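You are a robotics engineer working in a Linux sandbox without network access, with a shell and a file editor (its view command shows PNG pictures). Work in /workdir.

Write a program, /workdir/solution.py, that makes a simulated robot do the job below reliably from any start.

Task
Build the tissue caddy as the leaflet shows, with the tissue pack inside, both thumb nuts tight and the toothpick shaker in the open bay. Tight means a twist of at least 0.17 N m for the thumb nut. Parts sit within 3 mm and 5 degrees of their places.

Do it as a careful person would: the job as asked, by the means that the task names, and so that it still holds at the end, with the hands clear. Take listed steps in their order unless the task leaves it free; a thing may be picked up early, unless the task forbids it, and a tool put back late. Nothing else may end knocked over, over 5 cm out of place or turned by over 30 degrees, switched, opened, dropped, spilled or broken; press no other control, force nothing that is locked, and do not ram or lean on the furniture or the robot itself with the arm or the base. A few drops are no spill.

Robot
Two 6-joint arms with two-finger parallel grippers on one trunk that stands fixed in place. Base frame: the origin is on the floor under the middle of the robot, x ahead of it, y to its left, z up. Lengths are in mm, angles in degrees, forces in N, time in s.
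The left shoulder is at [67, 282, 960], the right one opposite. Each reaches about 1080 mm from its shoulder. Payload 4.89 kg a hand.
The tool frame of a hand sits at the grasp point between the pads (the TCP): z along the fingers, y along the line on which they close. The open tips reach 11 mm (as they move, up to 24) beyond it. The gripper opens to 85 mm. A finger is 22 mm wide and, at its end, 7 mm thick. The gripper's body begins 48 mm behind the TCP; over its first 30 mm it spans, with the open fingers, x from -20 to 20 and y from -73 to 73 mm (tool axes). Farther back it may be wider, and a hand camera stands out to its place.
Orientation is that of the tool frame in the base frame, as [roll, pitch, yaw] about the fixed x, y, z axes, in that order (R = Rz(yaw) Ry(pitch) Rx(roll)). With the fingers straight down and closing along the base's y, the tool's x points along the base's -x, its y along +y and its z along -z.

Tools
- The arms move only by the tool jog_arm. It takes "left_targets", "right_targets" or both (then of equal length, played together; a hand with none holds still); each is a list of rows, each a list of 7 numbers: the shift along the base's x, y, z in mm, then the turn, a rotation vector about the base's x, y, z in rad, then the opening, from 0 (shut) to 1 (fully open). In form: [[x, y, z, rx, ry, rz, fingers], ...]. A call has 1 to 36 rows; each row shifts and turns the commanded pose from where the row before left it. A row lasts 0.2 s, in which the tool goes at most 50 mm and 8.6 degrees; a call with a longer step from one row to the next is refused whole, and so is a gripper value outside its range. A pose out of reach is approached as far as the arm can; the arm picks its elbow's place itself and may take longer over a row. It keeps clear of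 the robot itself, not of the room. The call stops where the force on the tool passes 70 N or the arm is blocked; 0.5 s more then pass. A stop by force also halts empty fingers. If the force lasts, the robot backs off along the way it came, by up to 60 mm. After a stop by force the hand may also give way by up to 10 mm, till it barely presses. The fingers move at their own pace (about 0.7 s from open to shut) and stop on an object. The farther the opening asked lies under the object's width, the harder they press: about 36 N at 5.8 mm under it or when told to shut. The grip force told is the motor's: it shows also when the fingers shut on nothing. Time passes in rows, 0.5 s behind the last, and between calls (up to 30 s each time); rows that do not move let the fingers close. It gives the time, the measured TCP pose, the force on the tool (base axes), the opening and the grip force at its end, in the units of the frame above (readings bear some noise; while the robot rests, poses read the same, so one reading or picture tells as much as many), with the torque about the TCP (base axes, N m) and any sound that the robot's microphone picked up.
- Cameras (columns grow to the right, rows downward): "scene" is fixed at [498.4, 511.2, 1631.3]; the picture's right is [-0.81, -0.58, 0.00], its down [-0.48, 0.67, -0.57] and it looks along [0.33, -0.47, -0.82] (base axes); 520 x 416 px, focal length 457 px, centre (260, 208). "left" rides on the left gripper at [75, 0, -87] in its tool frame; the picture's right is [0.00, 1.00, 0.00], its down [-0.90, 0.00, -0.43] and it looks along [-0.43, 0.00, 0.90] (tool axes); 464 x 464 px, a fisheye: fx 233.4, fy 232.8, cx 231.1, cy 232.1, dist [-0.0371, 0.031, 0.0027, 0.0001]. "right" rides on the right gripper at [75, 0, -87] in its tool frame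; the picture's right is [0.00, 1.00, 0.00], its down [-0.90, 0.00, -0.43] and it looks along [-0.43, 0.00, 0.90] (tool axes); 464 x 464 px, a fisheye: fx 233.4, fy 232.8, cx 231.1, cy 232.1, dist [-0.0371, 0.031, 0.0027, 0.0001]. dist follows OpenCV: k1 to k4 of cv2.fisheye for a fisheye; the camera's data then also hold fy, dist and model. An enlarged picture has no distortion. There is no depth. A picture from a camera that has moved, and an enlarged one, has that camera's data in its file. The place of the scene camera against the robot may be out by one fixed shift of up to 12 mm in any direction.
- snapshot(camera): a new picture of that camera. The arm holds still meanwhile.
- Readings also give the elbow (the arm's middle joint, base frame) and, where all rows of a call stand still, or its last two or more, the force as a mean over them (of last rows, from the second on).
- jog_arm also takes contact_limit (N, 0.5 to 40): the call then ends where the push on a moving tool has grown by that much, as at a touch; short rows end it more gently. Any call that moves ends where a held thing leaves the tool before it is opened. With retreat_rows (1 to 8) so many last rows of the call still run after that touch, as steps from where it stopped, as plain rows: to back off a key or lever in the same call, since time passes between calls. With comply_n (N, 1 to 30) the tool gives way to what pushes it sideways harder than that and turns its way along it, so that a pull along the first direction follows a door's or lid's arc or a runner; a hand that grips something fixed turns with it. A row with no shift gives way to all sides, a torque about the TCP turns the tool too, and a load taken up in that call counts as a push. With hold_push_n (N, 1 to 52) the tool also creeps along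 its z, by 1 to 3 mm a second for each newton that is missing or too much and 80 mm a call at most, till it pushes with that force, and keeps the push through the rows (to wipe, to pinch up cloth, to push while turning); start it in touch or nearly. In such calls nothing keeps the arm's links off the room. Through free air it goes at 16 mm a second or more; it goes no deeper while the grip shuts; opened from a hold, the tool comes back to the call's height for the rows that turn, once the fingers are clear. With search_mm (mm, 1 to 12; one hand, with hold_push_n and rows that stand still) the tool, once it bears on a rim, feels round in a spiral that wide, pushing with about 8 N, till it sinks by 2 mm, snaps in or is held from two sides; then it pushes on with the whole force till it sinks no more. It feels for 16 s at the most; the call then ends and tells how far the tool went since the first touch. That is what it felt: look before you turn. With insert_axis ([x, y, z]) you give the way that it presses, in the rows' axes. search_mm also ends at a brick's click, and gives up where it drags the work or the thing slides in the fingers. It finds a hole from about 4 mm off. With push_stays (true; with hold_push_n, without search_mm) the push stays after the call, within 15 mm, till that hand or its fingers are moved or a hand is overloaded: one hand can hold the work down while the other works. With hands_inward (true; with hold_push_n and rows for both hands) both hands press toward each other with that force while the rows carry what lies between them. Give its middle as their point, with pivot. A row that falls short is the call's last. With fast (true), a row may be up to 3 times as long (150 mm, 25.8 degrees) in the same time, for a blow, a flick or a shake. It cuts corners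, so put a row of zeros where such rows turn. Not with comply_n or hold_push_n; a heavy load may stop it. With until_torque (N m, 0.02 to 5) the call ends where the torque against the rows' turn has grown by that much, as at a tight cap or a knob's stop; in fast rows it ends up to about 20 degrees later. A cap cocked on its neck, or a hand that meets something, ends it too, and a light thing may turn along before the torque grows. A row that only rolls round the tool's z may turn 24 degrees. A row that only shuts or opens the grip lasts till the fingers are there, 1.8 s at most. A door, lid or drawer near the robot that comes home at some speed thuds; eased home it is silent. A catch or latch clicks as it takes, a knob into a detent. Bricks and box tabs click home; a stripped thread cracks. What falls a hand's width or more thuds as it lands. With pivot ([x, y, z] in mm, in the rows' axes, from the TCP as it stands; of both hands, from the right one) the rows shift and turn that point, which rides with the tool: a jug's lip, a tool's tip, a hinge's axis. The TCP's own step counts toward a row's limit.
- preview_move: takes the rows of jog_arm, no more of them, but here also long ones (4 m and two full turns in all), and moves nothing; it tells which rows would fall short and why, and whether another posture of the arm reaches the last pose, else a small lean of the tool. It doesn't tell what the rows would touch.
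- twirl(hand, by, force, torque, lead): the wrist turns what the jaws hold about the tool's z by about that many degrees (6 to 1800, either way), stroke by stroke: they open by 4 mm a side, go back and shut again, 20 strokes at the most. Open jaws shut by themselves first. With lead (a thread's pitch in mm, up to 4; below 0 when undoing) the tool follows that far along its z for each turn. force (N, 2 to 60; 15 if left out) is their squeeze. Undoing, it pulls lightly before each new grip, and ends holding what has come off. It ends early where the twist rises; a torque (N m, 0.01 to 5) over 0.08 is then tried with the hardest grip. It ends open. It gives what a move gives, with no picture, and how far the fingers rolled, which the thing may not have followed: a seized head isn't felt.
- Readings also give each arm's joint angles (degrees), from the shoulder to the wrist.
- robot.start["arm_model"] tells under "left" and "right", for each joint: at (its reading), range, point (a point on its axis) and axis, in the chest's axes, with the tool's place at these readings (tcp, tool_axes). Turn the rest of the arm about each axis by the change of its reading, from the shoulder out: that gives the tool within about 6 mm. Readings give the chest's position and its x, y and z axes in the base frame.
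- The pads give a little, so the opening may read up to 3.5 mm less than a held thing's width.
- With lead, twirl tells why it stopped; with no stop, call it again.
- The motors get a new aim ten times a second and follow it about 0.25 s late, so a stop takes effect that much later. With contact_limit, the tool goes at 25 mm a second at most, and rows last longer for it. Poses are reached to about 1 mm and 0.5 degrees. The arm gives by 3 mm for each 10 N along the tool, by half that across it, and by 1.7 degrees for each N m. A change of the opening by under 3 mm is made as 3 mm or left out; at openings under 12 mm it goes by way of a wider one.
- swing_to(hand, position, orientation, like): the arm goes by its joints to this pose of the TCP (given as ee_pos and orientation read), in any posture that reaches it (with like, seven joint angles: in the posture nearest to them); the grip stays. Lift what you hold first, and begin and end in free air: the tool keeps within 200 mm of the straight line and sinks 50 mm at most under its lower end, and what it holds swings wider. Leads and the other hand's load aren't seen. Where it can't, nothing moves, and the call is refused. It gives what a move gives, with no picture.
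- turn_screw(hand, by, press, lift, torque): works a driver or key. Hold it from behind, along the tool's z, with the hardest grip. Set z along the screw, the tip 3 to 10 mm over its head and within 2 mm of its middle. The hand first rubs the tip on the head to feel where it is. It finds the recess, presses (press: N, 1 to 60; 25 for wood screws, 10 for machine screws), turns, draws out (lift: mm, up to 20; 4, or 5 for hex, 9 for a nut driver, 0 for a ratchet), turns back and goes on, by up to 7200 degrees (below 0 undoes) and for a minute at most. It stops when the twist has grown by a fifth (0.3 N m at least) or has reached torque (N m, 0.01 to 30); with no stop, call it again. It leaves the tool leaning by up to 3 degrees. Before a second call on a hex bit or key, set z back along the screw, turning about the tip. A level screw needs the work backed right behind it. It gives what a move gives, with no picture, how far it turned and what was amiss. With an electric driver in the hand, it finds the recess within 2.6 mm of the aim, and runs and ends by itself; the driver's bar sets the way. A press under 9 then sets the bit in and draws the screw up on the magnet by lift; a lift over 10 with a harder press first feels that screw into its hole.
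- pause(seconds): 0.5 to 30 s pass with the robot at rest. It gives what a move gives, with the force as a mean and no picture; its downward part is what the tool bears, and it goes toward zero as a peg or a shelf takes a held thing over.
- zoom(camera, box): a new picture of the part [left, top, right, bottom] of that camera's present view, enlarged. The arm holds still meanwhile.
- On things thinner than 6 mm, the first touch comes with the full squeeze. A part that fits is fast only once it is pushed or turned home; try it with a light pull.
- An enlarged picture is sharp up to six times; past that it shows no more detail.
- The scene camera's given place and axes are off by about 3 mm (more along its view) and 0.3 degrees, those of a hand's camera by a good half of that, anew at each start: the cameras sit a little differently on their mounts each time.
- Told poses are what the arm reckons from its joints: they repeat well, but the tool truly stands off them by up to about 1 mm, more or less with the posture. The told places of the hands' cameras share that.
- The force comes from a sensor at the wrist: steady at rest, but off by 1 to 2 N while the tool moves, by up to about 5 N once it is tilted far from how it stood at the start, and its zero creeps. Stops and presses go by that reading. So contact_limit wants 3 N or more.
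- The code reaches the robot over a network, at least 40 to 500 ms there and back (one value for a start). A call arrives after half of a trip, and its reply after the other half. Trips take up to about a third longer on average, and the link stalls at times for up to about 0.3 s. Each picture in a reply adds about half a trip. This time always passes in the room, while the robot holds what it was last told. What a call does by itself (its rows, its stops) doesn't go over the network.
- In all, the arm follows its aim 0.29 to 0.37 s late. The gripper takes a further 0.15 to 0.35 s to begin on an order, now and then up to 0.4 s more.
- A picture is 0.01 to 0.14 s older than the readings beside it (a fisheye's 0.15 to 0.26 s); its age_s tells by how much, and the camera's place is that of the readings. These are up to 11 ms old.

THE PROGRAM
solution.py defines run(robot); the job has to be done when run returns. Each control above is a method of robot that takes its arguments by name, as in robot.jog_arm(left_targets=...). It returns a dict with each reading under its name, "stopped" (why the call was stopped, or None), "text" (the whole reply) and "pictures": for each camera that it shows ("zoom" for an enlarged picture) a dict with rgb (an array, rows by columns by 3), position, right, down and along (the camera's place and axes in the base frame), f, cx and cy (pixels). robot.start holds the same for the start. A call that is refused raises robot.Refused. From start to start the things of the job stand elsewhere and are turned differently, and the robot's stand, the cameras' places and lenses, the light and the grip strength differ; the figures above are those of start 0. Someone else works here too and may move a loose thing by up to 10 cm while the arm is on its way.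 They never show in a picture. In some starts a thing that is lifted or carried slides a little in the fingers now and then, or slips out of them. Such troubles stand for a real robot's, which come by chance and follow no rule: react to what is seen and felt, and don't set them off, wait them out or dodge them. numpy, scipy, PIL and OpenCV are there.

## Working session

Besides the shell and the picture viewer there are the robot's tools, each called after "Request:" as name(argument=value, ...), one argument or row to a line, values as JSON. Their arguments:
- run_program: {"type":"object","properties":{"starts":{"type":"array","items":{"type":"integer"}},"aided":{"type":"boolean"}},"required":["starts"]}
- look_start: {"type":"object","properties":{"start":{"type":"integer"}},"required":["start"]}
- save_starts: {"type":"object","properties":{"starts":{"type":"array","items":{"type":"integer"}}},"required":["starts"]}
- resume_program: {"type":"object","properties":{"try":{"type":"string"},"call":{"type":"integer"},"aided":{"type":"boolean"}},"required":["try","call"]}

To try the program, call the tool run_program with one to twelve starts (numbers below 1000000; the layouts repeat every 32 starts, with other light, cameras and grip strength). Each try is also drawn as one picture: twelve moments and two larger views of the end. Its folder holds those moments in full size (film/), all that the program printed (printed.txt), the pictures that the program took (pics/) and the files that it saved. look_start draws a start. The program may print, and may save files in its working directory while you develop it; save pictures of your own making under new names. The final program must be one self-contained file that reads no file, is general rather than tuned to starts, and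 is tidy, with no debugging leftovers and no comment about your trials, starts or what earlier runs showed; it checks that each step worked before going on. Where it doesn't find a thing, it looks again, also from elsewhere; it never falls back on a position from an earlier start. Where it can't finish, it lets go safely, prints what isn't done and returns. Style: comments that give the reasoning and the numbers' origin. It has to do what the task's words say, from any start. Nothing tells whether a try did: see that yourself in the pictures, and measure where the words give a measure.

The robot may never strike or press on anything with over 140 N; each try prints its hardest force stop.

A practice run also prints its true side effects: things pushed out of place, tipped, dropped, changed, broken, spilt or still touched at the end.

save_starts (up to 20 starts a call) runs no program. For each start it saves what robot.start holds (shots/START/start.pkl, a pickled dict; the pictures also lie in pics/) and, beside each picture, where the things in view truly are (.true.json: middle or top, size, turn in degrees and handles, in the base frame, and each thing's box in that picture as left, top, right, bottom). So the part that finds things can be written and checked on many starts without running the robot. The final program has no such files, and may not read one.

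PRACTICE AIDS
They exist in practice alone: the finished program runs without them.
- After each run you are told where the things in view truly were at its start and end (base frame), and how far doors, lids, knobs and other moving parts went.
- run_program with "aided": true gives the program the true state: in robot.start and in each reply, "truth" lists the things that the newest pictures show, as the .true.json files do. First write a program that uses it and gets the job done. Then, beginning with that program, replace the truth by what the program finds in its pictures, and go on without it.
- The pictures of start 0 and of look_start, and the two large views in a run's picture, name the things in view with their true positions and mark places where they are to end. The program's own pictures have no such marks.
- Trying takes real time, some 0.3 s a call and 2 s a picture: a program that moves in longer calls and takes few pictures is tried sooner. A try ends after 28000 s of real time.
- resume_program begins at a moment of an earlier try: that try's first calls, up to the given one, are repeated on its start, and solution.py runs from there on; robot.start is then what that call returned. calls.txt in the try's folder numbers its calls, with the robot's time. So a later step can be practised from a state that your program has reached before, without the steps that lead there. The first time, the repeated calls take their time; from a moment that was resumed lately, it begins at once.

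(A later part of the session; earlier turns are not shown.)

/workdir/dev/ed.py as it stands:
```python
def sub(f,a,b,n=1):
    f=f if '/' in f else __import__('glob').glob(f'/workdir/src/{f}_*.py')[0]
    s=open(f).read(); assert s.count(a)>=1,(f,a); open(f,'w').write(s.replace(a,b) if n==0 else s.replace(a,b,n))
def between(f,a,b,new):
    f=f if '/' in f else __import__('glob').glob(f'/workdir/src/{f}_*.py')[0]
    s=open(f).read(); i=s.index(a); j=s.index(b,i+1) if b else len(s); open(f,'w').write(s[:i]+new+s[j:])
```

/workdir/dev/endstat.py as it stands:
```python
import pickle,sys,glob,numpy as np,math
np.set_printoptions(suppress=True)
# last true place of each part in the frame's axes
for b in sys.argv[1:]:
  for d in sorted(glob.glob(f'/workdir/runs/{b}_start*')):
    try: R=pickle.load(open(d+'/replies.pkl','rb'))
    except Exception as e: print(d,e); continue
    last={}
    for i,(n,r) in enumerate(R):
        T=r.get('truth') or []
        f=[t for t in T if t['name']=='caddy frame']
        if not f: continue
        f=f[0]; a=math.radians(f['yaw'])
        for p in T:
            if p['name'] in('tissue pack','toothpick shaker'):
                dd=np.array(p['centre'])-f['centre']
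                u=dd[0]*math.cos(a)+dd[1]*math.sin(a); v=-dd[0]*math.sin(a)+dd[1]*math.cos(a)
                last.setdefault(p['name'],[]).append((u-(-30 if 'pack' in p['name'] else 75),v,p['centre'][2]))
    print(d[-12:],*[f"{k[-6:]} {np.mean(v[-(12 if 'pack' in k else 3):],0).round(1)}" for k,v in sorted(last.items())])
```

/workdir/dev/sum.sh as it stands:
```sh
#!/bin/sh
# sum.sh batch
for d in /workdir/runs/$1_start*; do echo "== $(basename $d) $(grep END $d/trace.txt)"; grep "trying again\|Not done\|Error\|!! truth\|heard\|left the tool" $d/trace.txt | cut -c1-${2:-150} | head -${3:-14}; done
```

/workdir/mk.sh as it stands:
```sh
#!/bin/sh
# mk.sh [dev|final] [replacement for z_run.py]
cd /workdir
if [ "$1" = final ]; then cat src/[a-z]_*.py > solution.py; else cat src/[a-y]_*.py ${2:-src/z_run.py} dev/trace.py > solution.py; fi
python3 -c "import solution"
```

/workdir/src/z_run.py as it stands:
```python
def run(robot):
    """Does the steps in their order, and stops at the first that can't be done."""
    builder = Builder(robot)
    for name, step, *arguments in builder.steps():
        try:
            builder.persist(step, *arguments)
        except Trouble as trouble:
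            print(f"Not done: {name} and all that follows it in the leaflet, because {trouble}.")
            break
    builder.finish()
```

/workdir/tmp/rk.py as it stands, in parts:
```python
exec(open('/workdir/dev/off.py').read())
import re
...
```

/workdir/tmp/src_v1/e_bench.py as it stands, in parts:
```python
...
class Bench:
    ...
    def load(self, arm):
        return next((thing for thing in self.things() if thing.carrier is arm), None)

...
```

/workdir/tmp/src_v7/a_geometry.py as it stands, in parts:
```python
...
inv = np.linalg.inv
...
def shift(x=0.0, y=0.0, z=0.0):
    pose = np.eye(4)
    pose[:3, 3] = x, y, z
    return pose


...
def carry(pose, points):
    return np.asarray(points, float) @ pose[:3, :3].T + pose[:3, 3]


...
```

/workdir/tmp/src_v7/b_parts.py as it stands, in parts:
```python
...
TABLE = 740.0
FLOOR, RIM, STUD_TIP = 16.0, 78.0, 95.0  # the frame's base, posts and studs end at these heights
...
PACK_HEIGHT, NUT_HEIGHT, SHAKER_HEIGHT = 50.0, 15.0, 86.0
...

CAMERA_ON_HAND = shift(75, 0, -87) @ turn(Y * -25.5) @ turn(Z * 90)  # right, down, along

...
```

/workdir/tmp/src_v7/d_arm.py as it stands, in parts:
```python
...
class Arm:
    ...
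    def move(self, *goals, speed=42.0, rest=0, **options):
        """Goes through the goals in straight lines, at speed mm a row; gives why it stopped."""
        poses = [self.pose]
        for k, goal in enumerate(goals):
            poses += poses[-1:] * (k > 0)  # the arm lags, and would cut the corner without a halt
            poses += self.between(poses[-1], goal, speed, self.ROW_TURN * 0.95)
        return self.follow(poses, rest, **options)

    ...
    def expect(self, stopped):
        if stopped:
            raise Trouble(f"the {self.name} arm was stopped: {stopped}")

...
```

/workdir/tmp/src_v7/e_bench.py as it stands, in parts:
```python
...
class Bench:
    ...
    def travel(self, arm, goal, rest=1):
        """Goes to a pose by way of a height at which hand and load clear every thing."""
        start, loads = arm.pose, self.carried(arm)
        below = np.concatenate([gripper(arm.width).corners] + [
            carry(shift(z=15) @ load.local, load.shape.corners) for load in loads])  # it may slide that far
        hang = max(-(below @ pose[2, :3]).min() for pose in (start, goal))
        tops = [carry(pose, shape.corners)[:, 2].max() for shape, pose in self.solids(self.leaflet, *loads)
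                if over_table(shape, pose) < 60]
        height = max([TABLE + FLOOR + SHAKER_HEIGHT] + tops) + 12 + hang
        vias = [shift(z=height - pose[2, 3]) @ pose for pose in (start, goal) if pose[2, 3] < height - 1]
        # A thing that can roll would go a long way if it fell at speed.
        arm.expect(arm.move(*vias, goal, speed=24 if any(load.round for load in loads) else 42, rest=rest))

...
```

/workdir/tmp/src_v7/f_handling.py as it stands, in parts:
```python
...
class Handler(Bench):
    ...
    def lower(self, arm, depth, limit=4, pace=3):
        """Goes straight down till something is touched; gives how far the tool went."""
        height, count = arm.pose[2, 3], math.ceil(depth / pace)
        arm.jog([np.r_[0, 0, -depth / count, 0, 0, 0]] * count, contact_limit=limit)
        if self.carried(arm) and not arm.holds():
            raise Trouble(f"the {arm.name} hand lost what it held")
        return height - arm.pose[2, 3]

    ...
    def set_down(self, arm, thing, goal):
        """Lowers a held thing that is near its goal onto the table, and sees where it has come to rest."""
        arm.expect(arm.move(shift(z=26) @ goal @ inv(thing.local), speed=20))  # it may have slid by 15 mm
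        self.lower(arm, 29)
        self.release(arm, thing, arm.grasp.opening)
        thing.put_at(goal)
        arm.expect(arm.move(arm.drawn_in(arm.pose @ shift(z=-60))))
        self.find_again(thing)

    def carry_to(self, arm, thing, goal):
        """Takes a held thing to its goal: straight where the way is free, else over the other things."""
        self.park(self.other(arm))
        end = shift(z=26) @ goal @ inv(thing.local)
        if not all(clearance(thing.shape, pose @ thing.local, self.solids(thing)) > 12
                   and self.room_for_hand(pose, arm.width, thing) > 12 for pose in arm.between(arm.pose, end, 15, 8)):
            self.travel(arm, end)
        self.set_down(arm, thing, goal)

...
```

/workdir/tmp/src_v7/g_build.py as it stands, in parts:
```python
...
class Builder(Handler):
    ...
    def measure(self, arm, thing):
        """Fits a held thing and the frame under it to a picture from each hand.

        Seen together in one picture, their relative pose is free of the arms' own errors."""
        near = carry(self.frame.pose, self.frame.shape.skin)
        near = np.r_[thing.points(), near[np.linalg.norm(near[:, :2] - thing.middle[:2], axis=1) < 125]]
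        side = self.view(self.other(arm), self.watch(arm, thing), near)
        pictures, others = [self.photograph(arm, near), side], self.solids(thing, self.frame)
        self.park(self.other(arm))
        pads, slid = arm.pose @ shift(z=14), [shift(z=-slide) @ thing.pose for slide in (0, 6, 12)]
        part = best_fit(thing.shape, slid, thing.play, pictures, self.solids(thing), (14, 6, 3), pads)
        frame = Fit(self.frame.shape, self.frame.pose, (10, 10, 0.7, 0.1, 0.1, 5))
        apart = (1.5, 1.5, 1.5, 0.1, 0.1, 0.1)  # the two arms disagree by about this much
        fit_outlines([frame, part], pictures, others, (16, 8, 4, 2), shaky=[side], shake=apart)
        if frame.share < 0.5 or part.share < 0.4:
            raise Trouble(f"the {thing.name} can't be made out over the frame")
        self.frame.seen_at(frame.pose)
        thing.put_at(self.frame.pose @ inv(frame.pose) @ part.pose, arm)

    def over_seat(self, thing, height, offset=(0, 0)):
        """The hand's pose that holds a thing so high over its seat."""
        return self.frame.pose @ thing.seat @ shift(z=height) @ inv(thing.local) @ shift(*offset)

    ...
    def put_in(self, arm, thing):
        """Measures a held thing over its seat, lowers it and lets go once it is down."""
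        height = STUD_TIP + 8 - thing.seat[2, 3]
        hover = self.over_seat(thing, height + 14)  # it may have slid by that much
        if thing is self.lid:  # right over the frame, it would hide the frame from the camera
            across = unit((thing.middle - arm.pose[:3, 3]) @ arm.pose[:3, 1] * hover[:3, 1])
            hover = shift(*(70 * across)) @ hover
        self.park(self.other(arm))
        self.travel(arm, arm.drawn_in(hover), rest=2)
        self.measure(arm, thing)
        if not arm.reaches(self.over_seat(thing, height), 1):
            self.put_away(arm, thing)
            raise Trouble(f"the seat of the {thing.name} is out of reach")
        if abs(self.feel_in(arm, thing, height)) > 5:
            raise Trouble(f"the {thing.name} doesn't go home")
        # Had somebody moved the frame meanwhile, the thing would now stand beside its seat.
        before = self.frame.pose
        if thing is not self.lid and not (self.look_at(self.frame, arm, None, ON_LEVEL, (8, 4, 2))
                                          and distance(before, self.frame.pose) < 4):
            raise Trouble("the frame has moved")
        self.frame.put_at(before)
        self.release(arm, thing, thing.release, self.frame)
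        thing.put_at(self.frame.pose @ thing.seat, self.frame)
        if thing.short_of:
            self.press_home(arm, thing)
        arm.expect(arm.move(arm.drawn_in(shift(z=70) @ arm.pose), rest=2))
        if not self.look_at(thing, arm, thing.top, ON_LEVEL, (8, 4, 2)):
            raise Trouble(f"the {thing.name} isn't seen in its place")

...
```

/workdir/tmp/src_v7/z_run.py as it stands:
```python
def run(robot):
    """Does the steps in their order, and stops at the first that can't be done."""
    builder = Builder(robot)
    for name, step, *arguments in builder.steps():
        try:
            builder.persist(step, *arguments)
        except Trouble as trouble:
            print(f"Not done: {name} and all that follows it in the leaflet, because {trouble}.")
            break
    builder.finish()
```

```bash
cd /workdir; cat > tmp/e.py <<'E'
import sys; sys.path.insert(0,'/workdir/dev')
from ed import *
sub('b','''CAMERA_ON_HAND =''','''SLIDE = 22.0  # a thing gripped 25 mm deep can slide down the pads this far and still be held
CAMERA_ON_HAND =''')
sub('e','''            carry(shift(z=15) @ load.local, load.shape.corners) for load in loads])  # it may slide that far''',
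'''            carry(shift(z=SLIDE - 7) @ load.local, load.shape.corners) for load in loads])''')
sub('e','''            carry(shift(z=SLIDE - 7) @ load.local, load.shape.corners) for load in loads])''',
'''            carry(shift(z=SLIDE) @ load.local, load.shape.corners) for load in loads])''')
sub('e','''        height = max([TABLE + FLOOR + SHAKER_HEIGHT] + tops) + 12 + hang''','''        height = max([TABLE + FLOOR + SHAKER_HEIGHT] + tops) + (5 if loads else 12) + hang''')
sub('f','''        arm.expect(arm.move(shift(z=26) @ goal @ inv(thing.local), speed=20))  # it may have slid by 15 mm
        self.lower(arm, 29)''','''        arm.expect(arm.move(shift(z=SLIDE + 4) @ goal @ inv(thing.local), speed=20))
        self.lower(arm, SLIDE + 7)''')
sub('f','''        end = shift(z=26) @ goal @ inv(thing.local)''','''        end = shift(z=SLIDE + 4) @ goal @ inv(thing.local)''')
sub('g','''[shift(z=-slide) @ thing.pose for slide in (0, 6, 12)]''','''[shift(z=-slide) @ thing.pose for slide in np.linspace(0, SLIDE, 4)]''')
sub('g','''        hover = self.over_seat(thing, height + 14)  # it may have slid by that much''','''        hover = self.over_seat(thing, height + SLIDE - 4)  # it clears the studs however far it has slid''')
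E
python3 tmp/e.py; cat dev/z_mix.py dev/z_drop.py; ./mk.sh final; awk 'length>119{print FILENAME":"FNR": "length}' src/*.py
```

```text
def run(robot):
    builder = Builder(robot)
    rng=np.random.default_rng(int(robot.start['left_ee_pos'][0]*10))
    moved=False
    for name, step, *arguments in builder.steps():
        if step==builder.fit and arguments[0] is builder.pack:
            p=builder.pack
            try:
                arm=builder.pick(p,arguments[1])
                spots=[s for s in builder.free_spots(p) if s[0]>builder.edge+110] or builder.free_spots(p)
                spot=spots[rng.integers(min(len(spots),10))]
                yaw=yaw_and_lean(arm.pose)[0]
                for s in rng.permutation([60,-60]):
                    g=arm.drawn_in(hand_pose(spot+Z*120,yaw,heading(yaw)*s))
                    if arm.reaches(g,2): break
                builder.travel(arm,g)
                arm.set_opening(85); arm.link.call('pause',seconds=1); print('INJECTED drop',p.name,spot)
                builder.recover(False)
            except Trouble as t: print('setup failed',t)
        if step==builder.fit and arguments[0] is builder.lid:
            try:
                grasps=[dataclasses.replace(g,pose=p.local@g.pose) for p in builder.panels for g in usual_grasps(p)]
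                f=builder.frame
                for d in (90,70,50,30):
                    way=[shift(x)@f.pose for x in range(0,d+1,10)]
                    if all(clearance(FRAME,w,builder.solids(f,*builder.carried(f)))>10 for w in way) and builder.choose_grasp(f,grasps,[way]): break
                arm,way=builder.grip(f,lambda:builder.choose_grasp(f,grasps,[way]))
                arm.glide([pose@inv(f.local) for pose in way[1:]]); builder.release(arm,f,arm.grasp.opening); builder.find_again(f); print('INJECTED move',d)
            except Exception as t: print('setup failed',t)
        try:
            builder.persist(step, *arguments)
        except Trouble as trouble:
            print(f"Not done: {name} and all that follows it in the leaflet, because {trouble}.")
            break
    builder.finish()

def run(robot):
    builder = Builder(robot)
    rng=np.random.default_rng(int(robot.start['left_ee_pos'][0]*10))
    for name,n in WHAT.items(): DROPS[name]=[rng.uniform(.3,.95) if k else None for k in n]
    for name, step, *arguments in builder.steps():
        if SKIP and step==builder.fit and any(s in arguments[0].name for s in SKIP): continue
        try:
            builder.persist(step, *arguments)
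        except Trouble as trouble:
            print(f"Not done: {name} and all that follows it in the leaflet, because {trouble}.")
            break
    builder.finish()
```

```bash
cd /workdir; ./mk.sh dev dev/z_mix.py
```

```text
(no output)
```

Request:
run_program(
  starts=[48,49,50,51,52,53,226,231],
  aided=true,
)

```text
start 48: the program ran to its end; ended at 1067 s after 458 calls; force stops 0; side effects: none; picture: runs/034_start48/film.png
truly, at the start (base frame, mm): caddy frame middle [913.0, -128.0, 787.0], turned -100.0 degrees; cross panel middle [732.0, 17.0, 779.0], turned -13.0 degrees; cross panel middle [752.0, 110.0, 779.0], turned -13.0 degrees; cross panel middle [766.0, 173.0, 779.0], turned -13.0 degrees; long panel middle [773.0, 204.0, 779.0], turned -13.0 degrees; long panel middle [745.0, 79.0, 779.0], turned -13.0 degrees; short panel middle [739.0, 48.0, 779.0], turned -13.0 degrees; short panel middle [759.0, 142.0, 779.0], turned -13.0 degrees; tissue pack middle [749.0, -175.0, 765.0], turned -139.0 degrees; slotted lid middle [859.0, -427.0, 756.0], turned -56.0 degrees; toothpick shaker middle [724.0, -67.0, 783.0], turned 27.0 degrees; thumb nut middle [657.0, -315.0, 747.0], turned -76.0 degrees; thumb nut middle [735.0, -275.0, 747.0], turned -147.0 degrees; lid rest middle [859.0, -427.0, 746.0], turned -56.0 degrees; panel stand middle [752.0, 110.0, 753.0], turned -103.0 degrees
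truly, at the end (base frame, mm): caddy frame middle [737.0, -110.0, 787.0], turned -157.0 degrees; cross panel middle [695.0, -128.0, 787.0], turned -67.0 degrees; cross panel middle [833.0, -69.0, 787.0], turned -67.0 degrees; cross panel middle [640.0, -151.0, 787.0], turned -67.0 degrees; long panel middle [774.0, 204.0, 779.0], turned -13.0 degrees; long panel middle [746.0, 79.0, 779.0], turned -13.0 degrees; short panel middle [739.0, 48.0, 779.0], turned -13.0 degrees; short panel middle [760.0, 142.0, 779.0], turned -13.0 degrees; tissue pack middle [835.0, -210.0, 768.0], turned 91.0 degrees; slotted lid middle [859.0, -427.0, 756.0], turned -56.0 degrees; toothpick shaker middle [638.0, 183.0, 783.0], turned 57.0 degrees; thumb nut middle [657.0, -315.0, 747.0], turned -76.0 degrees; thumb nut middle [735.0, -275.0, 747.0], turned -147.0 degrees; lid rest middle [859.0, -427.0, 746.0], turned -56.0 degrees; panel stand middle [753.0, 111.0, 753.0], turned -103.0 degrees

start 49: the program ran to its end; ended at 1336 s after 488 calls; force stops 0; side effects: none; picture: runs/034_start49/film.png
truly, at the start (base frame, mm): caddy frame middle [760.0, 7.0, 787.0], turned 18.0 degrees; cross panel middle [849.0, 140.0, 779.0], turned -16.0 degrees; cross panel middle [876.0, 232.0, 779.0], turned -16.0 degrees; cross panel middle [894.0, 293.0, 779.0], turned -16.0 degrees; long panel middle [903.0, 324.0, 779.0], turned -16.0 degrees; long panel middle [867.0, 201.0, 779.0], turned -16.0 degrees; short panel middle [858.0, 170.0, 779.0], turned -16.0 degrees; short panel middle [885.0, 263.0, 779.0], turned -16.0 degrees; tissue pack middle [718.0, -194.0, 765.0], turned -84.0 degrees; slotted lid middle [850.0, -269.0, 756.0], turned -104.0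 degrees; toothpick shaker middle [663.0, 142.0, 783.0], turned 79.0 degrees; thumb nut middle [759.0, 171.0, 747.0], turned -162.0 degrees; thumb nut middle [1021.0, -245.0, 747.0], turned -7.0 degrees; lid rest middle [850.0, -269.0, 746.0], turned -104.0 degrees; panel stand middle [876.0, 232.0, 753.0], turned -106.0 degrees
truly, at the end (base frame, mm): caddy frame middle [836.0, -3.0, 787.0], turned 17.0 degrees; cross panel middle [736.0, -35.0, 787.0], turned -73.0 degrees; cross panel middle [879.0, 10.0, 787.0], turned -73.0 degrees; cross panel middle [936.0, 28.0, 787.0], turned -73.0 degrees; long panel middle [818.0, -50.0, 787.0], turned 17.0 degrees; long panel middle [796.0, 26.0, 787.0], turned 17.0 degrees; short panel middle [896.0, 57.0, 787.0], turned 17.0 degrees; short panel middle [920.0, -19.0, 787.0], turned 17.0 degrees; tissue pack middle [803.0, -9.0, 781.0], turned -164.0 degrees; slotted lid middle [808.0, -13.0, 822.0], turned -163.0 degrees; toothpick shaker middle [908.0, 19.0, 799.0], turned 96.0 degrees; thumb nut middle [747.0, -73.0, 833.0], turned -64.0 degrees; thumb nut middle [867.0, 48.0, 833.0], turned 125.0 degrees; lid rest middle [849.0, -269.0, 746.0], turned -104.0 degrees

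start 50: the program ran to its end; ended at 1150 s after 421 calls; force stops 0; side effects: none; picture: runs/034_start50/film.png
truly, at the start (base frame, mm): caddy frame middle [804.0, -65.0, 787.0], turned -66.0 degrees; cross panel middle [780.0, 121.0, 779.0], turned 2.0 degrees; cross panel middle [776.0, 217.0, 779.0], turned 2.0 degrees; cross panel middle [774.0, 281.0, 779.0], turned 2.0 degrees; long panel middle [773.0, 313.0, 779.0], turned 2.0 degrees; long panel middle [778.0, 185.0, 779.0], turned 2.0 degrees; short panel middle [779.0, 153.0, 779.0], turned 2.0 degrees; short panel middle [775.0, 249.0, 779.0], turned 2.0 degrees; tissue pack middle [755.0, -463.0, 765.0], turned -30.0 degrees; slotted lid middle [934.0, -311.0, 756.0], turned -87.0 degrees; toothpick shaker middle [694.0, -306.0, 783.0], turned 149.0 degrees; thumb nut middle [628.0, -131.0, 747.0], turned 7.0 degrees; thumb nut middle [650.0, 19.0, 747.0], turned -113.0 degrees; panel stand middle [776.0, 217.0, 753.0], turned -88.0 degrees; lid rest middle [934.0, -311.0, 746.0], turned -87.0 degrees
truly, at the end (base frame, mm): caddy frame middle [819.0, -65.0, 787.0], turned -110.0 degrees; cross panel middle [854.0, 33.0, 787.0], turned -20.0 degrees; cross panel middle [804.0, -108.0, 787.0], turned -20.0 degrees; cross panel middle [783.0, -164.0, 787.0], turned -20.0 degrees; long panel middle [792.0, -24.0, 787.0], turned -110.0 degrees; long panel middle [867.0, -51.0, 787.0], turned -110.0 degrees; short panel middle [755.0, -122.0, 787.0], turned -110.0 degrees; short panel middle [830.0, -150.0, 787.0], turned -110.0 degrees; tissue pack middle [828.0, -38.0, 781.0], turned 70.0 degrees; slotted lid middle [829.0, -37.0, 822.0], turned 70.0 degrees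; toothpick shaker middle [793.0, -135.0, 799.0], turned -110.0 degrees; thumb nut middle [841.0, -122.0, 833.0], turned 98.0 degrees; thumb nut middle [818.0, 47.0, 833.0], turned 16.0 degrees; panel stand middle [776.0, 217.0, 753.0], turned -88.0 degrees

start 51: the program ran to its end; ended at 591 s after 272 calls; force stops 0; side effects: none; picture: runs/034_start51/film.png
truly, at the start (base frame, mm): caddy frame middle [859.0, -148.0, 787.0], turned 84.0 degrees; cross panel middle [848.0, 49.0, 779.0], turned 13.0 degrees; cross panel middle [826.0, 142.0, 779.0], turned 13.0 degrees; cross panel middle [811.0, 204.0, 779.0], turned 13.0 degrees; long panel middle [804.0, 236.0, 779.0], turned 13.0 degrees; long panel middle [834.0, 111.0, 779.0], turned 13.0 degrees; short panel middle [841.0, 80.0, 779.0], turned 13.0 degrees; short panel middle [819.0, 173.0, 779.0], turned 13.0 degrees; tissue pack middle [830.0, -408.0, 765.0], turned -72.0 degrees; slotted lid middle [1004.0, -388.0, 756.0], turned -109.0 degrees; toothpick shaker middle [718.0, 36.0, 783.0], turned 174.0 degrees; thumb nut middle [697.0, -315.0, 747.0], turned 102.0 degrees; thumb nut middle [691.0, -140.0, 747.0], turned 81.0 degrees; panel stand middle [826.0, 142.0, 753.0], turned -77.0 degrees
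truly, at the end (base frame, mm): caddy frame middle [709.0, -69.0, 787.0], turned 93.0 degrees; cross panel middle [707.0, -24.0, 787.0], turned 3.0 degrees; cross panel middle [714.0, -173.0, 787.0], turned 2.0 degrees; cross panel middle [704.0, 36.0, 787.0], turned 3.0 degrees; long panel middle [804.0, 236.0, 779.0], turned 13.0 degrees; long panel middle [834.0, 111.0, 779.0], turned 13.0 degrees; short panel middle [841.0, 80.0, 779.0], turned 13.0 degrees; short panel middle [819.0, 173.0, 779.0], turned 13.0 degrees; tissue pack middle [857.0, -301.0, 765.0], turned -83.0 degrees; slotted lid middle [1004.0, -388.0, 756.0], turned -109.0 degrees; toothpick shaker middle [690.0, 140.0, 783.0], turned 174.0 degrees; thumb nut middle [697.0, -315.0, 747.0], turned 102.0 degrees; thumb nut middle [701.0, -400.0, 747.0], turned 51.0 degrees

start 52: the program ran to its end; ended at 1239 s after 456 calls; force stops 0; side effects: none; picture: runs/034_start52/film.png
truly, at the start (base frame, mm): caddy frame middle [885.0, -25.0, 787.0], turned -92.0 degrees; cross panel middle [824.0, 191.0, 779.0], turned -15.0 degrees; cross panel middle [849.0, 283.0, 779.0], turned -15.0 degrees; cross panel middle [865.0, 345.0, 779.0], turned -15.0 degrees; long panel middle [874.0, 376.0, 779.0], turned -15.0 degrees; long panel middle [840.0, 252.0, 779.0], turned -15.0 degrees; short panel middle [832.0, 222.0, 779.0], turned -15.0 degrees; short panel middle [857.0, 314.0, 779.0], turned -15.0 degrees; tissue pack middle [687.0, -195.0, 765.0], turned -59.0 degrees; slotted lid middle [872.0, -320.0, 756.0], turned -67.0 degrees; toothpick shaker middle [695.0, 49.0, 783.0], turned 81.0 degrees; thumb nut middle [725.0, 109.0, 747.0], turned -54.0 degrees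; thumb nut middle [722.0, -53.0, 747.0], turned 7.0 degrees; panel stand middle [849.0, 283.0, 753.0], turned -105.0 degrees
truly, at the end (base frame, mm): caddy frame middle [858.0, -13.0, 787.0], turned -113.0 degrees; cross panel middle [841.0, -54.0, 787.0], turned -22.0 degrees; cross panel middle [898.0, 84.0, 787.0], turned -22.0 degrees; cross panel middle [819.0, -110.0, 787.0], turned -22.0 degrees; long panel middle [833.0, 29.0, 787.0], turned 68.0 degrees; long panel middle [906.0, -1.0, 787.0], turned 67.0 degrees; short panel middle [867.0, -98.0, 787.0], turned -113.0 degrees; short panel middle [793.0, -67.0, 787.0], turned -113.0 degrees; tissue pack middle [868.0, 15.0, 781.0], turned 68.0 degrees; slotted lid middle [870.0, 15.0, 822.0], turned 68.0 degrees; toothpick shaker middle [830.0, -82.0, 799.0], turned 99.0 degrees; thumb nut middle [878.0, -70.0, 833.0], turned 29.0 degrees; thumb nut middle [862.0, 99.0, 833.0], turned 146.0 degrees; panel stand middle [848.0, 282.0, 753.0], turned -105.0 degrees; lid rest middle [872.0, -320.0, 746.0], turned -67.0 degrees

start 53: the program ran to its end; ended at 1214 s after 452 calls; force stops 0; side effects: none; picture: runs/034_start53/film.png
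truly, at the start (base frame, mm): caddy frame middle [910.0, -89.0, 787.0], turned -149.0 degrees; cross panel middle [882.0, 97.0, 779.0], turned 33.0 degrees; cross panel middle [830.0, 178.0, 779.0], turned 33.0 degrees; cross panel middle [796.0, 232.0, 779.0], turned 33.0 degrees; long panel middle [778.0, 258.0, 779.0], turned 33.0 degrees; long panel middle [847.0, 151.0, 779.0], turned 33.0 degrees; short panel middle [865.0, 124.0, 779.0], turned 33.0 degrees; short panel middle [813.0, 205.0, 779.0], turned 33.0 degrees; tissue pack middle [776.0, -394.0, 765.0], turned -83.0 degrees; slotted lid middle [942.0, -332.0, 756.0], turned -90.0 degrees; toothpick shaker middle [845.0, -282.0, 783.0], turned 92.0 degrees; thumb nut middle [738.0, -106.0, 747.0], turned -4.0 degrees; thumb nut middle [828.0, -488.0, 747.0], turned 173.0 degrees; lid rest middle [942.0, -332.0, 746.0], turned -90.0 degrees
truly, at the end (base frame, mm): caddy frame middle [767.0, -3.0, 787.0], turned -67.0 degrees; cross panel middle [783.0, -45.0, 787.0], turned 23.0 degrees; cross panel middle [726.0, 94.0, 787.0], turned 23.0 degrees; cross panel middle [808.0, -100.0, 787.0], turned 23.0 degrees; long panel middle [718.0, 8.0, 787.0], turned -67.0 degrees; long panel middle [791.0, 40.0, 787.0], turned -67.0 degrees; short panel middle [759.0, -88.0, 787.0], turned -67.0 degrees; short panel middle [832.0, -56.0, 787.0], turned -67.0 degrees; tissue pack middle [754.0, 23.0, 781.0], turned 113.0 degrees; slotted lid middle [754.0, 24.0, 822.0], turned 113.0 degrees; toothpick shaker middle [796.0, -73.0, 799.0], turned 67.0 degrees; thumb nut middle [689.0, 78.0, 833.0], turned 106.0 degrees; thumb nut middle [821.0, -29.0, 833.0], turned -39.0 degrees

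start 226: the program ran to its end; ended at 1386 s after 501 calls; force stops 0; side effects: none; picture: runs/034_start226/film.png
truly, at the start (base frame, mm): caddy frame middle [840.0, -125.0, 787.0], turned 2.0 degrees; cross panel middle [866.0, 124.0, 779.0], turned 5.0 degrees; cross panel middle [857.0, 219.0, 779.0], turned 5.0 degrees; cross panel middle [851.0, 283.0, 779.0], turned 5.0 degrees; long panel middle [848.0, 315.0, 779.0], turned 5.0 degrees; long panel middle [860.0, 187.0, 779.0], turned 5.0 degrees; short panel middle [863.0, 156.0, 779.0], turned 5.0 degrees; short panel middle [854.0, 251.0, 779.0], turned 5.0 degrees; tissue pack middle [717.0, -331.0, 765.0], turned 147.0 degrees; slotted lid middle [850.0, -369.0, 756.0], turned -90.0 degrees; toothpick shaker middle [669.0, 266.0, 783.0], turned 66.0 degrees; thumb nut middle [685.0, -93.0, 747.0], turned 150.0 degrees; thumb nut middle [679.0, -149.0, 747.0], turned -26.0 degrees; panel stand middle [857.0, 219.0, 753.0], turned -85.0 degrees; lid rest middle [850.0, -369.0, 746.0], turned -90.0 degrees
truly, at the end (base frame, mm): caddy frame middle [737.0, 6.0, 787.0], turned 1.0 degrees; cross panel middle [632.0, 3.0, 787.0], turned -89.0 degrees; cross panel middle [782.0, 6.0, 787.0], turned -89.0 degrees; cross panel middle [842.0, 6.0, 787.0], turned -89.0 degrees; long panel middle [707.0, -35.0, 787.0], turned 1.0 degrees; long panel middle [706.0, 45.0, 787.0], turned 1.0 degrees; short panel middle [813.0, -34.0, 787.0], turned 1.0 degrees; short panel middle [811.0, 46.0, 787.0], turned 1.0 degrees; tissue pack middle [704.0, 6.0, 781.0], turned -179.0 degrees; slotted lid middle [707.0, 4.0, 822.0], turned 1.0 degrees; toothpick shaker middle [812.0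, 7.0, 799.0], turned 59.0 degrees; thumb nut middle [781.0, 46.0, 833.0], turned -105.0 degrees; thumb nut middle [633.0, -36.0, 833.0], turned 106.0 degrees; lid rest middle [850.0, -369.0, 746.0], turned -90.0 degrees

start 231: the program ran to its end; ended at 1161 s after 395 calls; force stops 0; side effects: none; picture: runs/034_start231/film.png
truly, at the start (base frame, mm): caddy frame middle [895.0, -79.0, 787.0], turned 104.0 degrees; cross panel middle [768.0, 145.0, 779.0], turned 0.0 degrees; cross panel middle [767.0, 241.0, 779.0], turned 0.0 degrees; cross panel middle [767.0, 305.0, 779.0], turned 0.0 degrees; long panel middle [767.0, 337.0, 779.0], turned 0.0 degrees; long panel middle [768.0, 209.0, 779.0], turned 0.0 degrees; short panel middle [768.0, 177.0, 779.0], turned 0.0 degrees; short panel middle [767.0, 273.0, 779.0], turned 0.0 degrees; tissue pack middle [762.0, -304.0, 765.0], turned 74.0 degrees; slotted lid middle [913.0, -355.0, 756.0], turned -107.0 degrees; toothpick shaker middle [723.0, -81.0, 783.0], turned 10.0 degrees; thumb nut middle [872.0, 132.0, 747.0], turned 151.0 degrees; thumb nut middle [667.0, -47.0, 747.0], turned -78.0 degrees; panel stand middle [767.0, 241.0, 753.0], turned -90.0 degrees
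truly, at the end (base frame, mm): caddy frame middle [850.0, -22.0, 787.0], turned 86.0 degrees; cross panel middle [854.0, 23.0, 787.0], turned -4.0 degrees; cross panel middle [843.0, -127.0, 787.0], turned -4.0 degrees; cross panel middle [858.0, 82.0, 787.0], turned -4.0 degrees; long panel middle [888.0, -55.0, 787.0], turned -94.0 degrees; long panel middle [808.0, -49.0, 787.0], turned -94.0 degrees; short panel middle [895.0, 49.0, 787.0], turned -94.0 degrees; short panel middle [815.0, 54.0, 787.0], turned -94.0 degrees; tissue pack middle [848.0, -52.0, 781.0], turned -94.0 degrees; slotted lid middle [849.0, -52.0, 822.0], turned -94.0 degrees; toothpick shaker middle [856.0, 51.0, 799.0], turned 27.0 degrees; thumb nut middle [814.0, 25.0, 833.0], turned -30.0 degrees; thumb nut middle [883.0, -130.0, 833.0], turned 6.0 degrees; panel stand middle [767.0, 241.0, 753.0], turned -90.0 degrees
```

```bash
cd /workdir && dev/sum.sh 034 220 40 2>&1 | head -150
```

```text
== 034_start226 END [501 1386s] 127 pictures, cpu 55
      !! truth shaker [669. 266. 783.] yaw 66.0 tilt 0 off [-1.55  4.89 -0.  ] 0
      !! truth frame [750.   6. 787.] yaw 2.0 tilt 0 off [9.77 0.82 0.  ] -0
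      !! truth tissue pack [ 725. -233.  765.] yaw 172.0 tilt 0 off [  6.62 -17.04 -87.4 ] 25
      !! truth cross panel [730.   7. 787.] yaw -90.0 tilt 0 off [-4.83  5.35 -0.26] -2
      !! truth tissue pack [803.   9. 781.] yaw -179.0 tilt 0 off [-6.76  4.7  -0.25] -1
      !! truth thumb nut [ 757. -101.  747.] yaw 156.0 tilt 0 off [72.74 -7.32 -0.5 ] 0
trying again: the thumb nut isn't where it was
    [430 1039s] jog_arm >> stopped in row 4 (right hand): the held thing left the tool; the commanded pose is now the measured one
trying again: the right arm was stopped: stopped in row 4 (right hand): the held thing left the tool; the commanded pose is now the measured one
      !! truth thumb nut [ 760. -105.  747.] yaw 154.0 tilt 0 off [  3.3   -3.35 -24.9 ] 0
== 034_start231 END [395 1161s] 110 pictures, cpu 34
      !! truth tissue pack [ 750. -287.  765.] yaw 106.0 tilt 0 off [ -2.38  -1.88 -86.73] 32
== 034_start48 END [458 1067s] 116 pictures, cpu 29
      !! truth tissue pack [ 859. -213.  768.] yaw -140.0 tilt 90 off [ -3.52  21.06 -85.14] 29
trying again: the tissue pack can't be gripped
trying again: the tissue pack can't be gripped
trying again: the tissue pack can't be gripped
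trying again: the tissue pack can't be gripped
trying again: the tissue pack can't be gripped
trying again: the tissue pack can't be gripped
trying again: the tissue pack can't be gripped
trying again: the tissue pack can't be gripped
Not done: the tissue pack and all that follows it in the leaflet, because the tissue pack can't be gripped.
== 034_start49 END [488 1336s] 126 pictures, cpu 42
      !! truth tissue pack [ 723. -449.  768.] yaw -106.0 tilt 90 off [ 22.89  13.34 -85.05] -22
trying again: the right arm was stopped: stopped in row 12 (right hand): the arm was blocked (forearm on something outside); the commanded pose is now the measured one
      !! truth tissue pack [ 695. -440.  801.] yaw 104.0 tilt 90 off [-0.19 -0.24  0.  ] 14
trying again: the right arm was stopped: stopped in row 11 (right hand): the arm was blocked (forearm on something outside); the commanded pose is now the measured one
trying again: the right arm was stopped: stopped in row 3 (right hand): the arm was blocked; the commanded pose is now the measured one
      !! truth tissue pack [ 715. -440.  801.] yaw -9.0 tilt 90 off [3.52 0.   0.  ] -9
== 034_start50 END [421 1150s] 116 pictures, cpu 39
      !! truth shaker [ 694. -306.  783.] yaw 149.0 tilt 0 off [-0.2  -5.96 -0.  ] 0
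    [87 185s] jog_arm >> stopped in row 4 (left hand): the held thing left the tool; the commanded pose is now the measured one
trying again: the left arm was stopped: stopped in row 4 (left hand): the held thing left the tool; the commanded pose is now the measured one
      !! truth cross panel [782. 121. 779.] yaw 2.0 tilt 0 off [  3.38   1.53 -24.07] -0
      !! truth tissue pack [ 786. -477.  765.] yaw -13.0 tilt 0 off [ 15.47  -4.97 -86.93] 17
      !! truth short panel [ 665. -119.  872.] yaw -113.0 tilt 0 off [ -0.04  -0.13 -19.81] -0
      !! truth short panel [ 666. -119.  872.] yaw -113.0 tilt 0 off [  0.96  -0.13 -19.81] -0
== 034_start51 END [272 591s] 95 pictures, cpu 30
      !! truth tissue pack [ 857. -301.  765.] yaw -83.0 tilt 0 off [ 13.33  -6.3  -87.13] -11
trying again: the tissue pack isn't where it was
trying again: the tissue pack isn't where it was
trying again: the tissue pack isn't where it was
trying again: the tissue pack isn't where it was
trying again: the tissue pack isn't where it was
trying again: the tissue pack isn't where it was
trying again: the tissue pack isn't where it was
trying again: the tissue pack isn't where it was
Not done: the tissue pack and all that follows it in the leaflet, because the tissue pack isn't where it was.
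== 034_start52 END [456 1239s] 116 pictures, cpu 36
      !! truth tissue pack [ 750. -426.  765.] yaw -41.0 tilt 0 off [ -0.53   7.36 -85.09] 19
    [295 631s] jog_arm >> stopped in row 3 (left hand): the held thing left the tool; the commanded pose is now the measured one
trying again: the left arm was stopped: stopped in row 3 (left hand): the held thing left the tool; the commanded pose is now the measured one
      !! truth short panel [829. 222. 779.] yaw -15.0 tilt 0 off [ -3.72   1.33 -80.4 ] 0
== 034_start53 END [452 1214s] 113 pictures, cpu 35
      !! truth tissue pack [ 842. -380.  765.] yaw -82.0 tilt 0 off [67.09 14.26 -0.  ] 1
trying again: the tissue pack isn't where it was
trying again: the tissue pack isn't where it was
```

```bash
cd /workdir && wc -l src/*.py && cat dev/z_mix.py && python3 dev/endstat.py 034
```

```text
   223 src/a_geometry.py
    77 src/b_parts.py
   340 src/c_vision.py
   204 src/d_arm.py
   360 src/e_bench.py
   429 src/f_handling.py
   293 src/g_build.py
    10 src/z_run.py
  1936 total
def run(robot):
    builder = Builder(robot)
    rng=np.random.default_rng(int(robot.start['left_ee_pos'][0]*10))
    moved=False
    for name, step, *arguments in builder.steps():
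        if step==builder.fit and arguments[0] is builder.pack:
            p=builder.pack
            try:
                arm=builder.pick(p,arguments[1])
                spots=[s for s in builder.free_spots(p) if s[0]>builder.edge+110] or builder.free_spots(p)
                spot=spots[rng.integers(min(len(spots),10))]
                yaw=yaw_and_lean(arm.pose)[0]
                for s in rng.permutation([60,-60]):
                    g=arm.drawn_in(hand_pose(spot+Z*120,yaw,heading(yaw)*s))
                    if arm.reaches(g,2): break
                builder.travel(arm,g)
                arm.set_opening(85); arm.link.call('pause',seconds=1); print('INJECTED drop',p.name,spot)
                builder.recover(False)
            except Trouble as t: print('setup failed',t)
        if step==builder.fit and arguments[0] is builder.lid:
            try:
                grasps=[dataclasses.replace(g,pose=p.local@g.pose) for p in builder.panels for g in usual_grasps(p)]
                f=builder.frame
                for d in (90,70,50,30):
                    way=[shift(x)@f.pose for x in range(0,d+1,10)]
                    if all(clearance(FRAME,w,builder.solids(f,*builder.carried(f)))>10 for w in way) and builder.choose_grasp(f,grasps,[way]): break
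                arm,way=builder.grip(f,lambda:builder.choose_grasp(f,grasps,[way]))
                arm.glide([pose@inv(f.local) for pose in way[1:]]); builder.release(arm,f,arm.grasp.opening); builder.find_again(f); print('INJECTED move',d)
            except Exception as t: print('setup failed',t)
        try:
            builder.persist(step, *arguments)
        except Trouble as trouble:
            print(f"Not done: {name} and all that follows it in the leaflet, because {trouble}.")
            break
    builder.finish()
034_start226 e pack [ -3.    0.6 781. ] shaker [  0.   -0.3 799. ]
034_start231 e pack [ -0.1  -0.1 781. ] shaker [ -1.8  -0.9 799. ]
/034_start48 e pack [-21.1 130.3 768. ] shaker [ -98.4 -308.4  783. ]
/034_start49 e pack [ -3.3   3.9 781. ] shaker [  0.3  -0.  799. ]
/034_start50 e pack [  1.6  -0.8 781. ] shaker [ -0.3  -0.5 799. ]
/034_start51 e pack [-209.4 -135.7  765. ] shaker [134.7   8.  783. ]
/034_start52 e pack [  0.3  -1.7 781. ] shaker [ -0.5   1.2 799. ]
/034_start53 e pack [  1.   -1.8 781. ] shaker [  0.8  -0.7 799. ]
```

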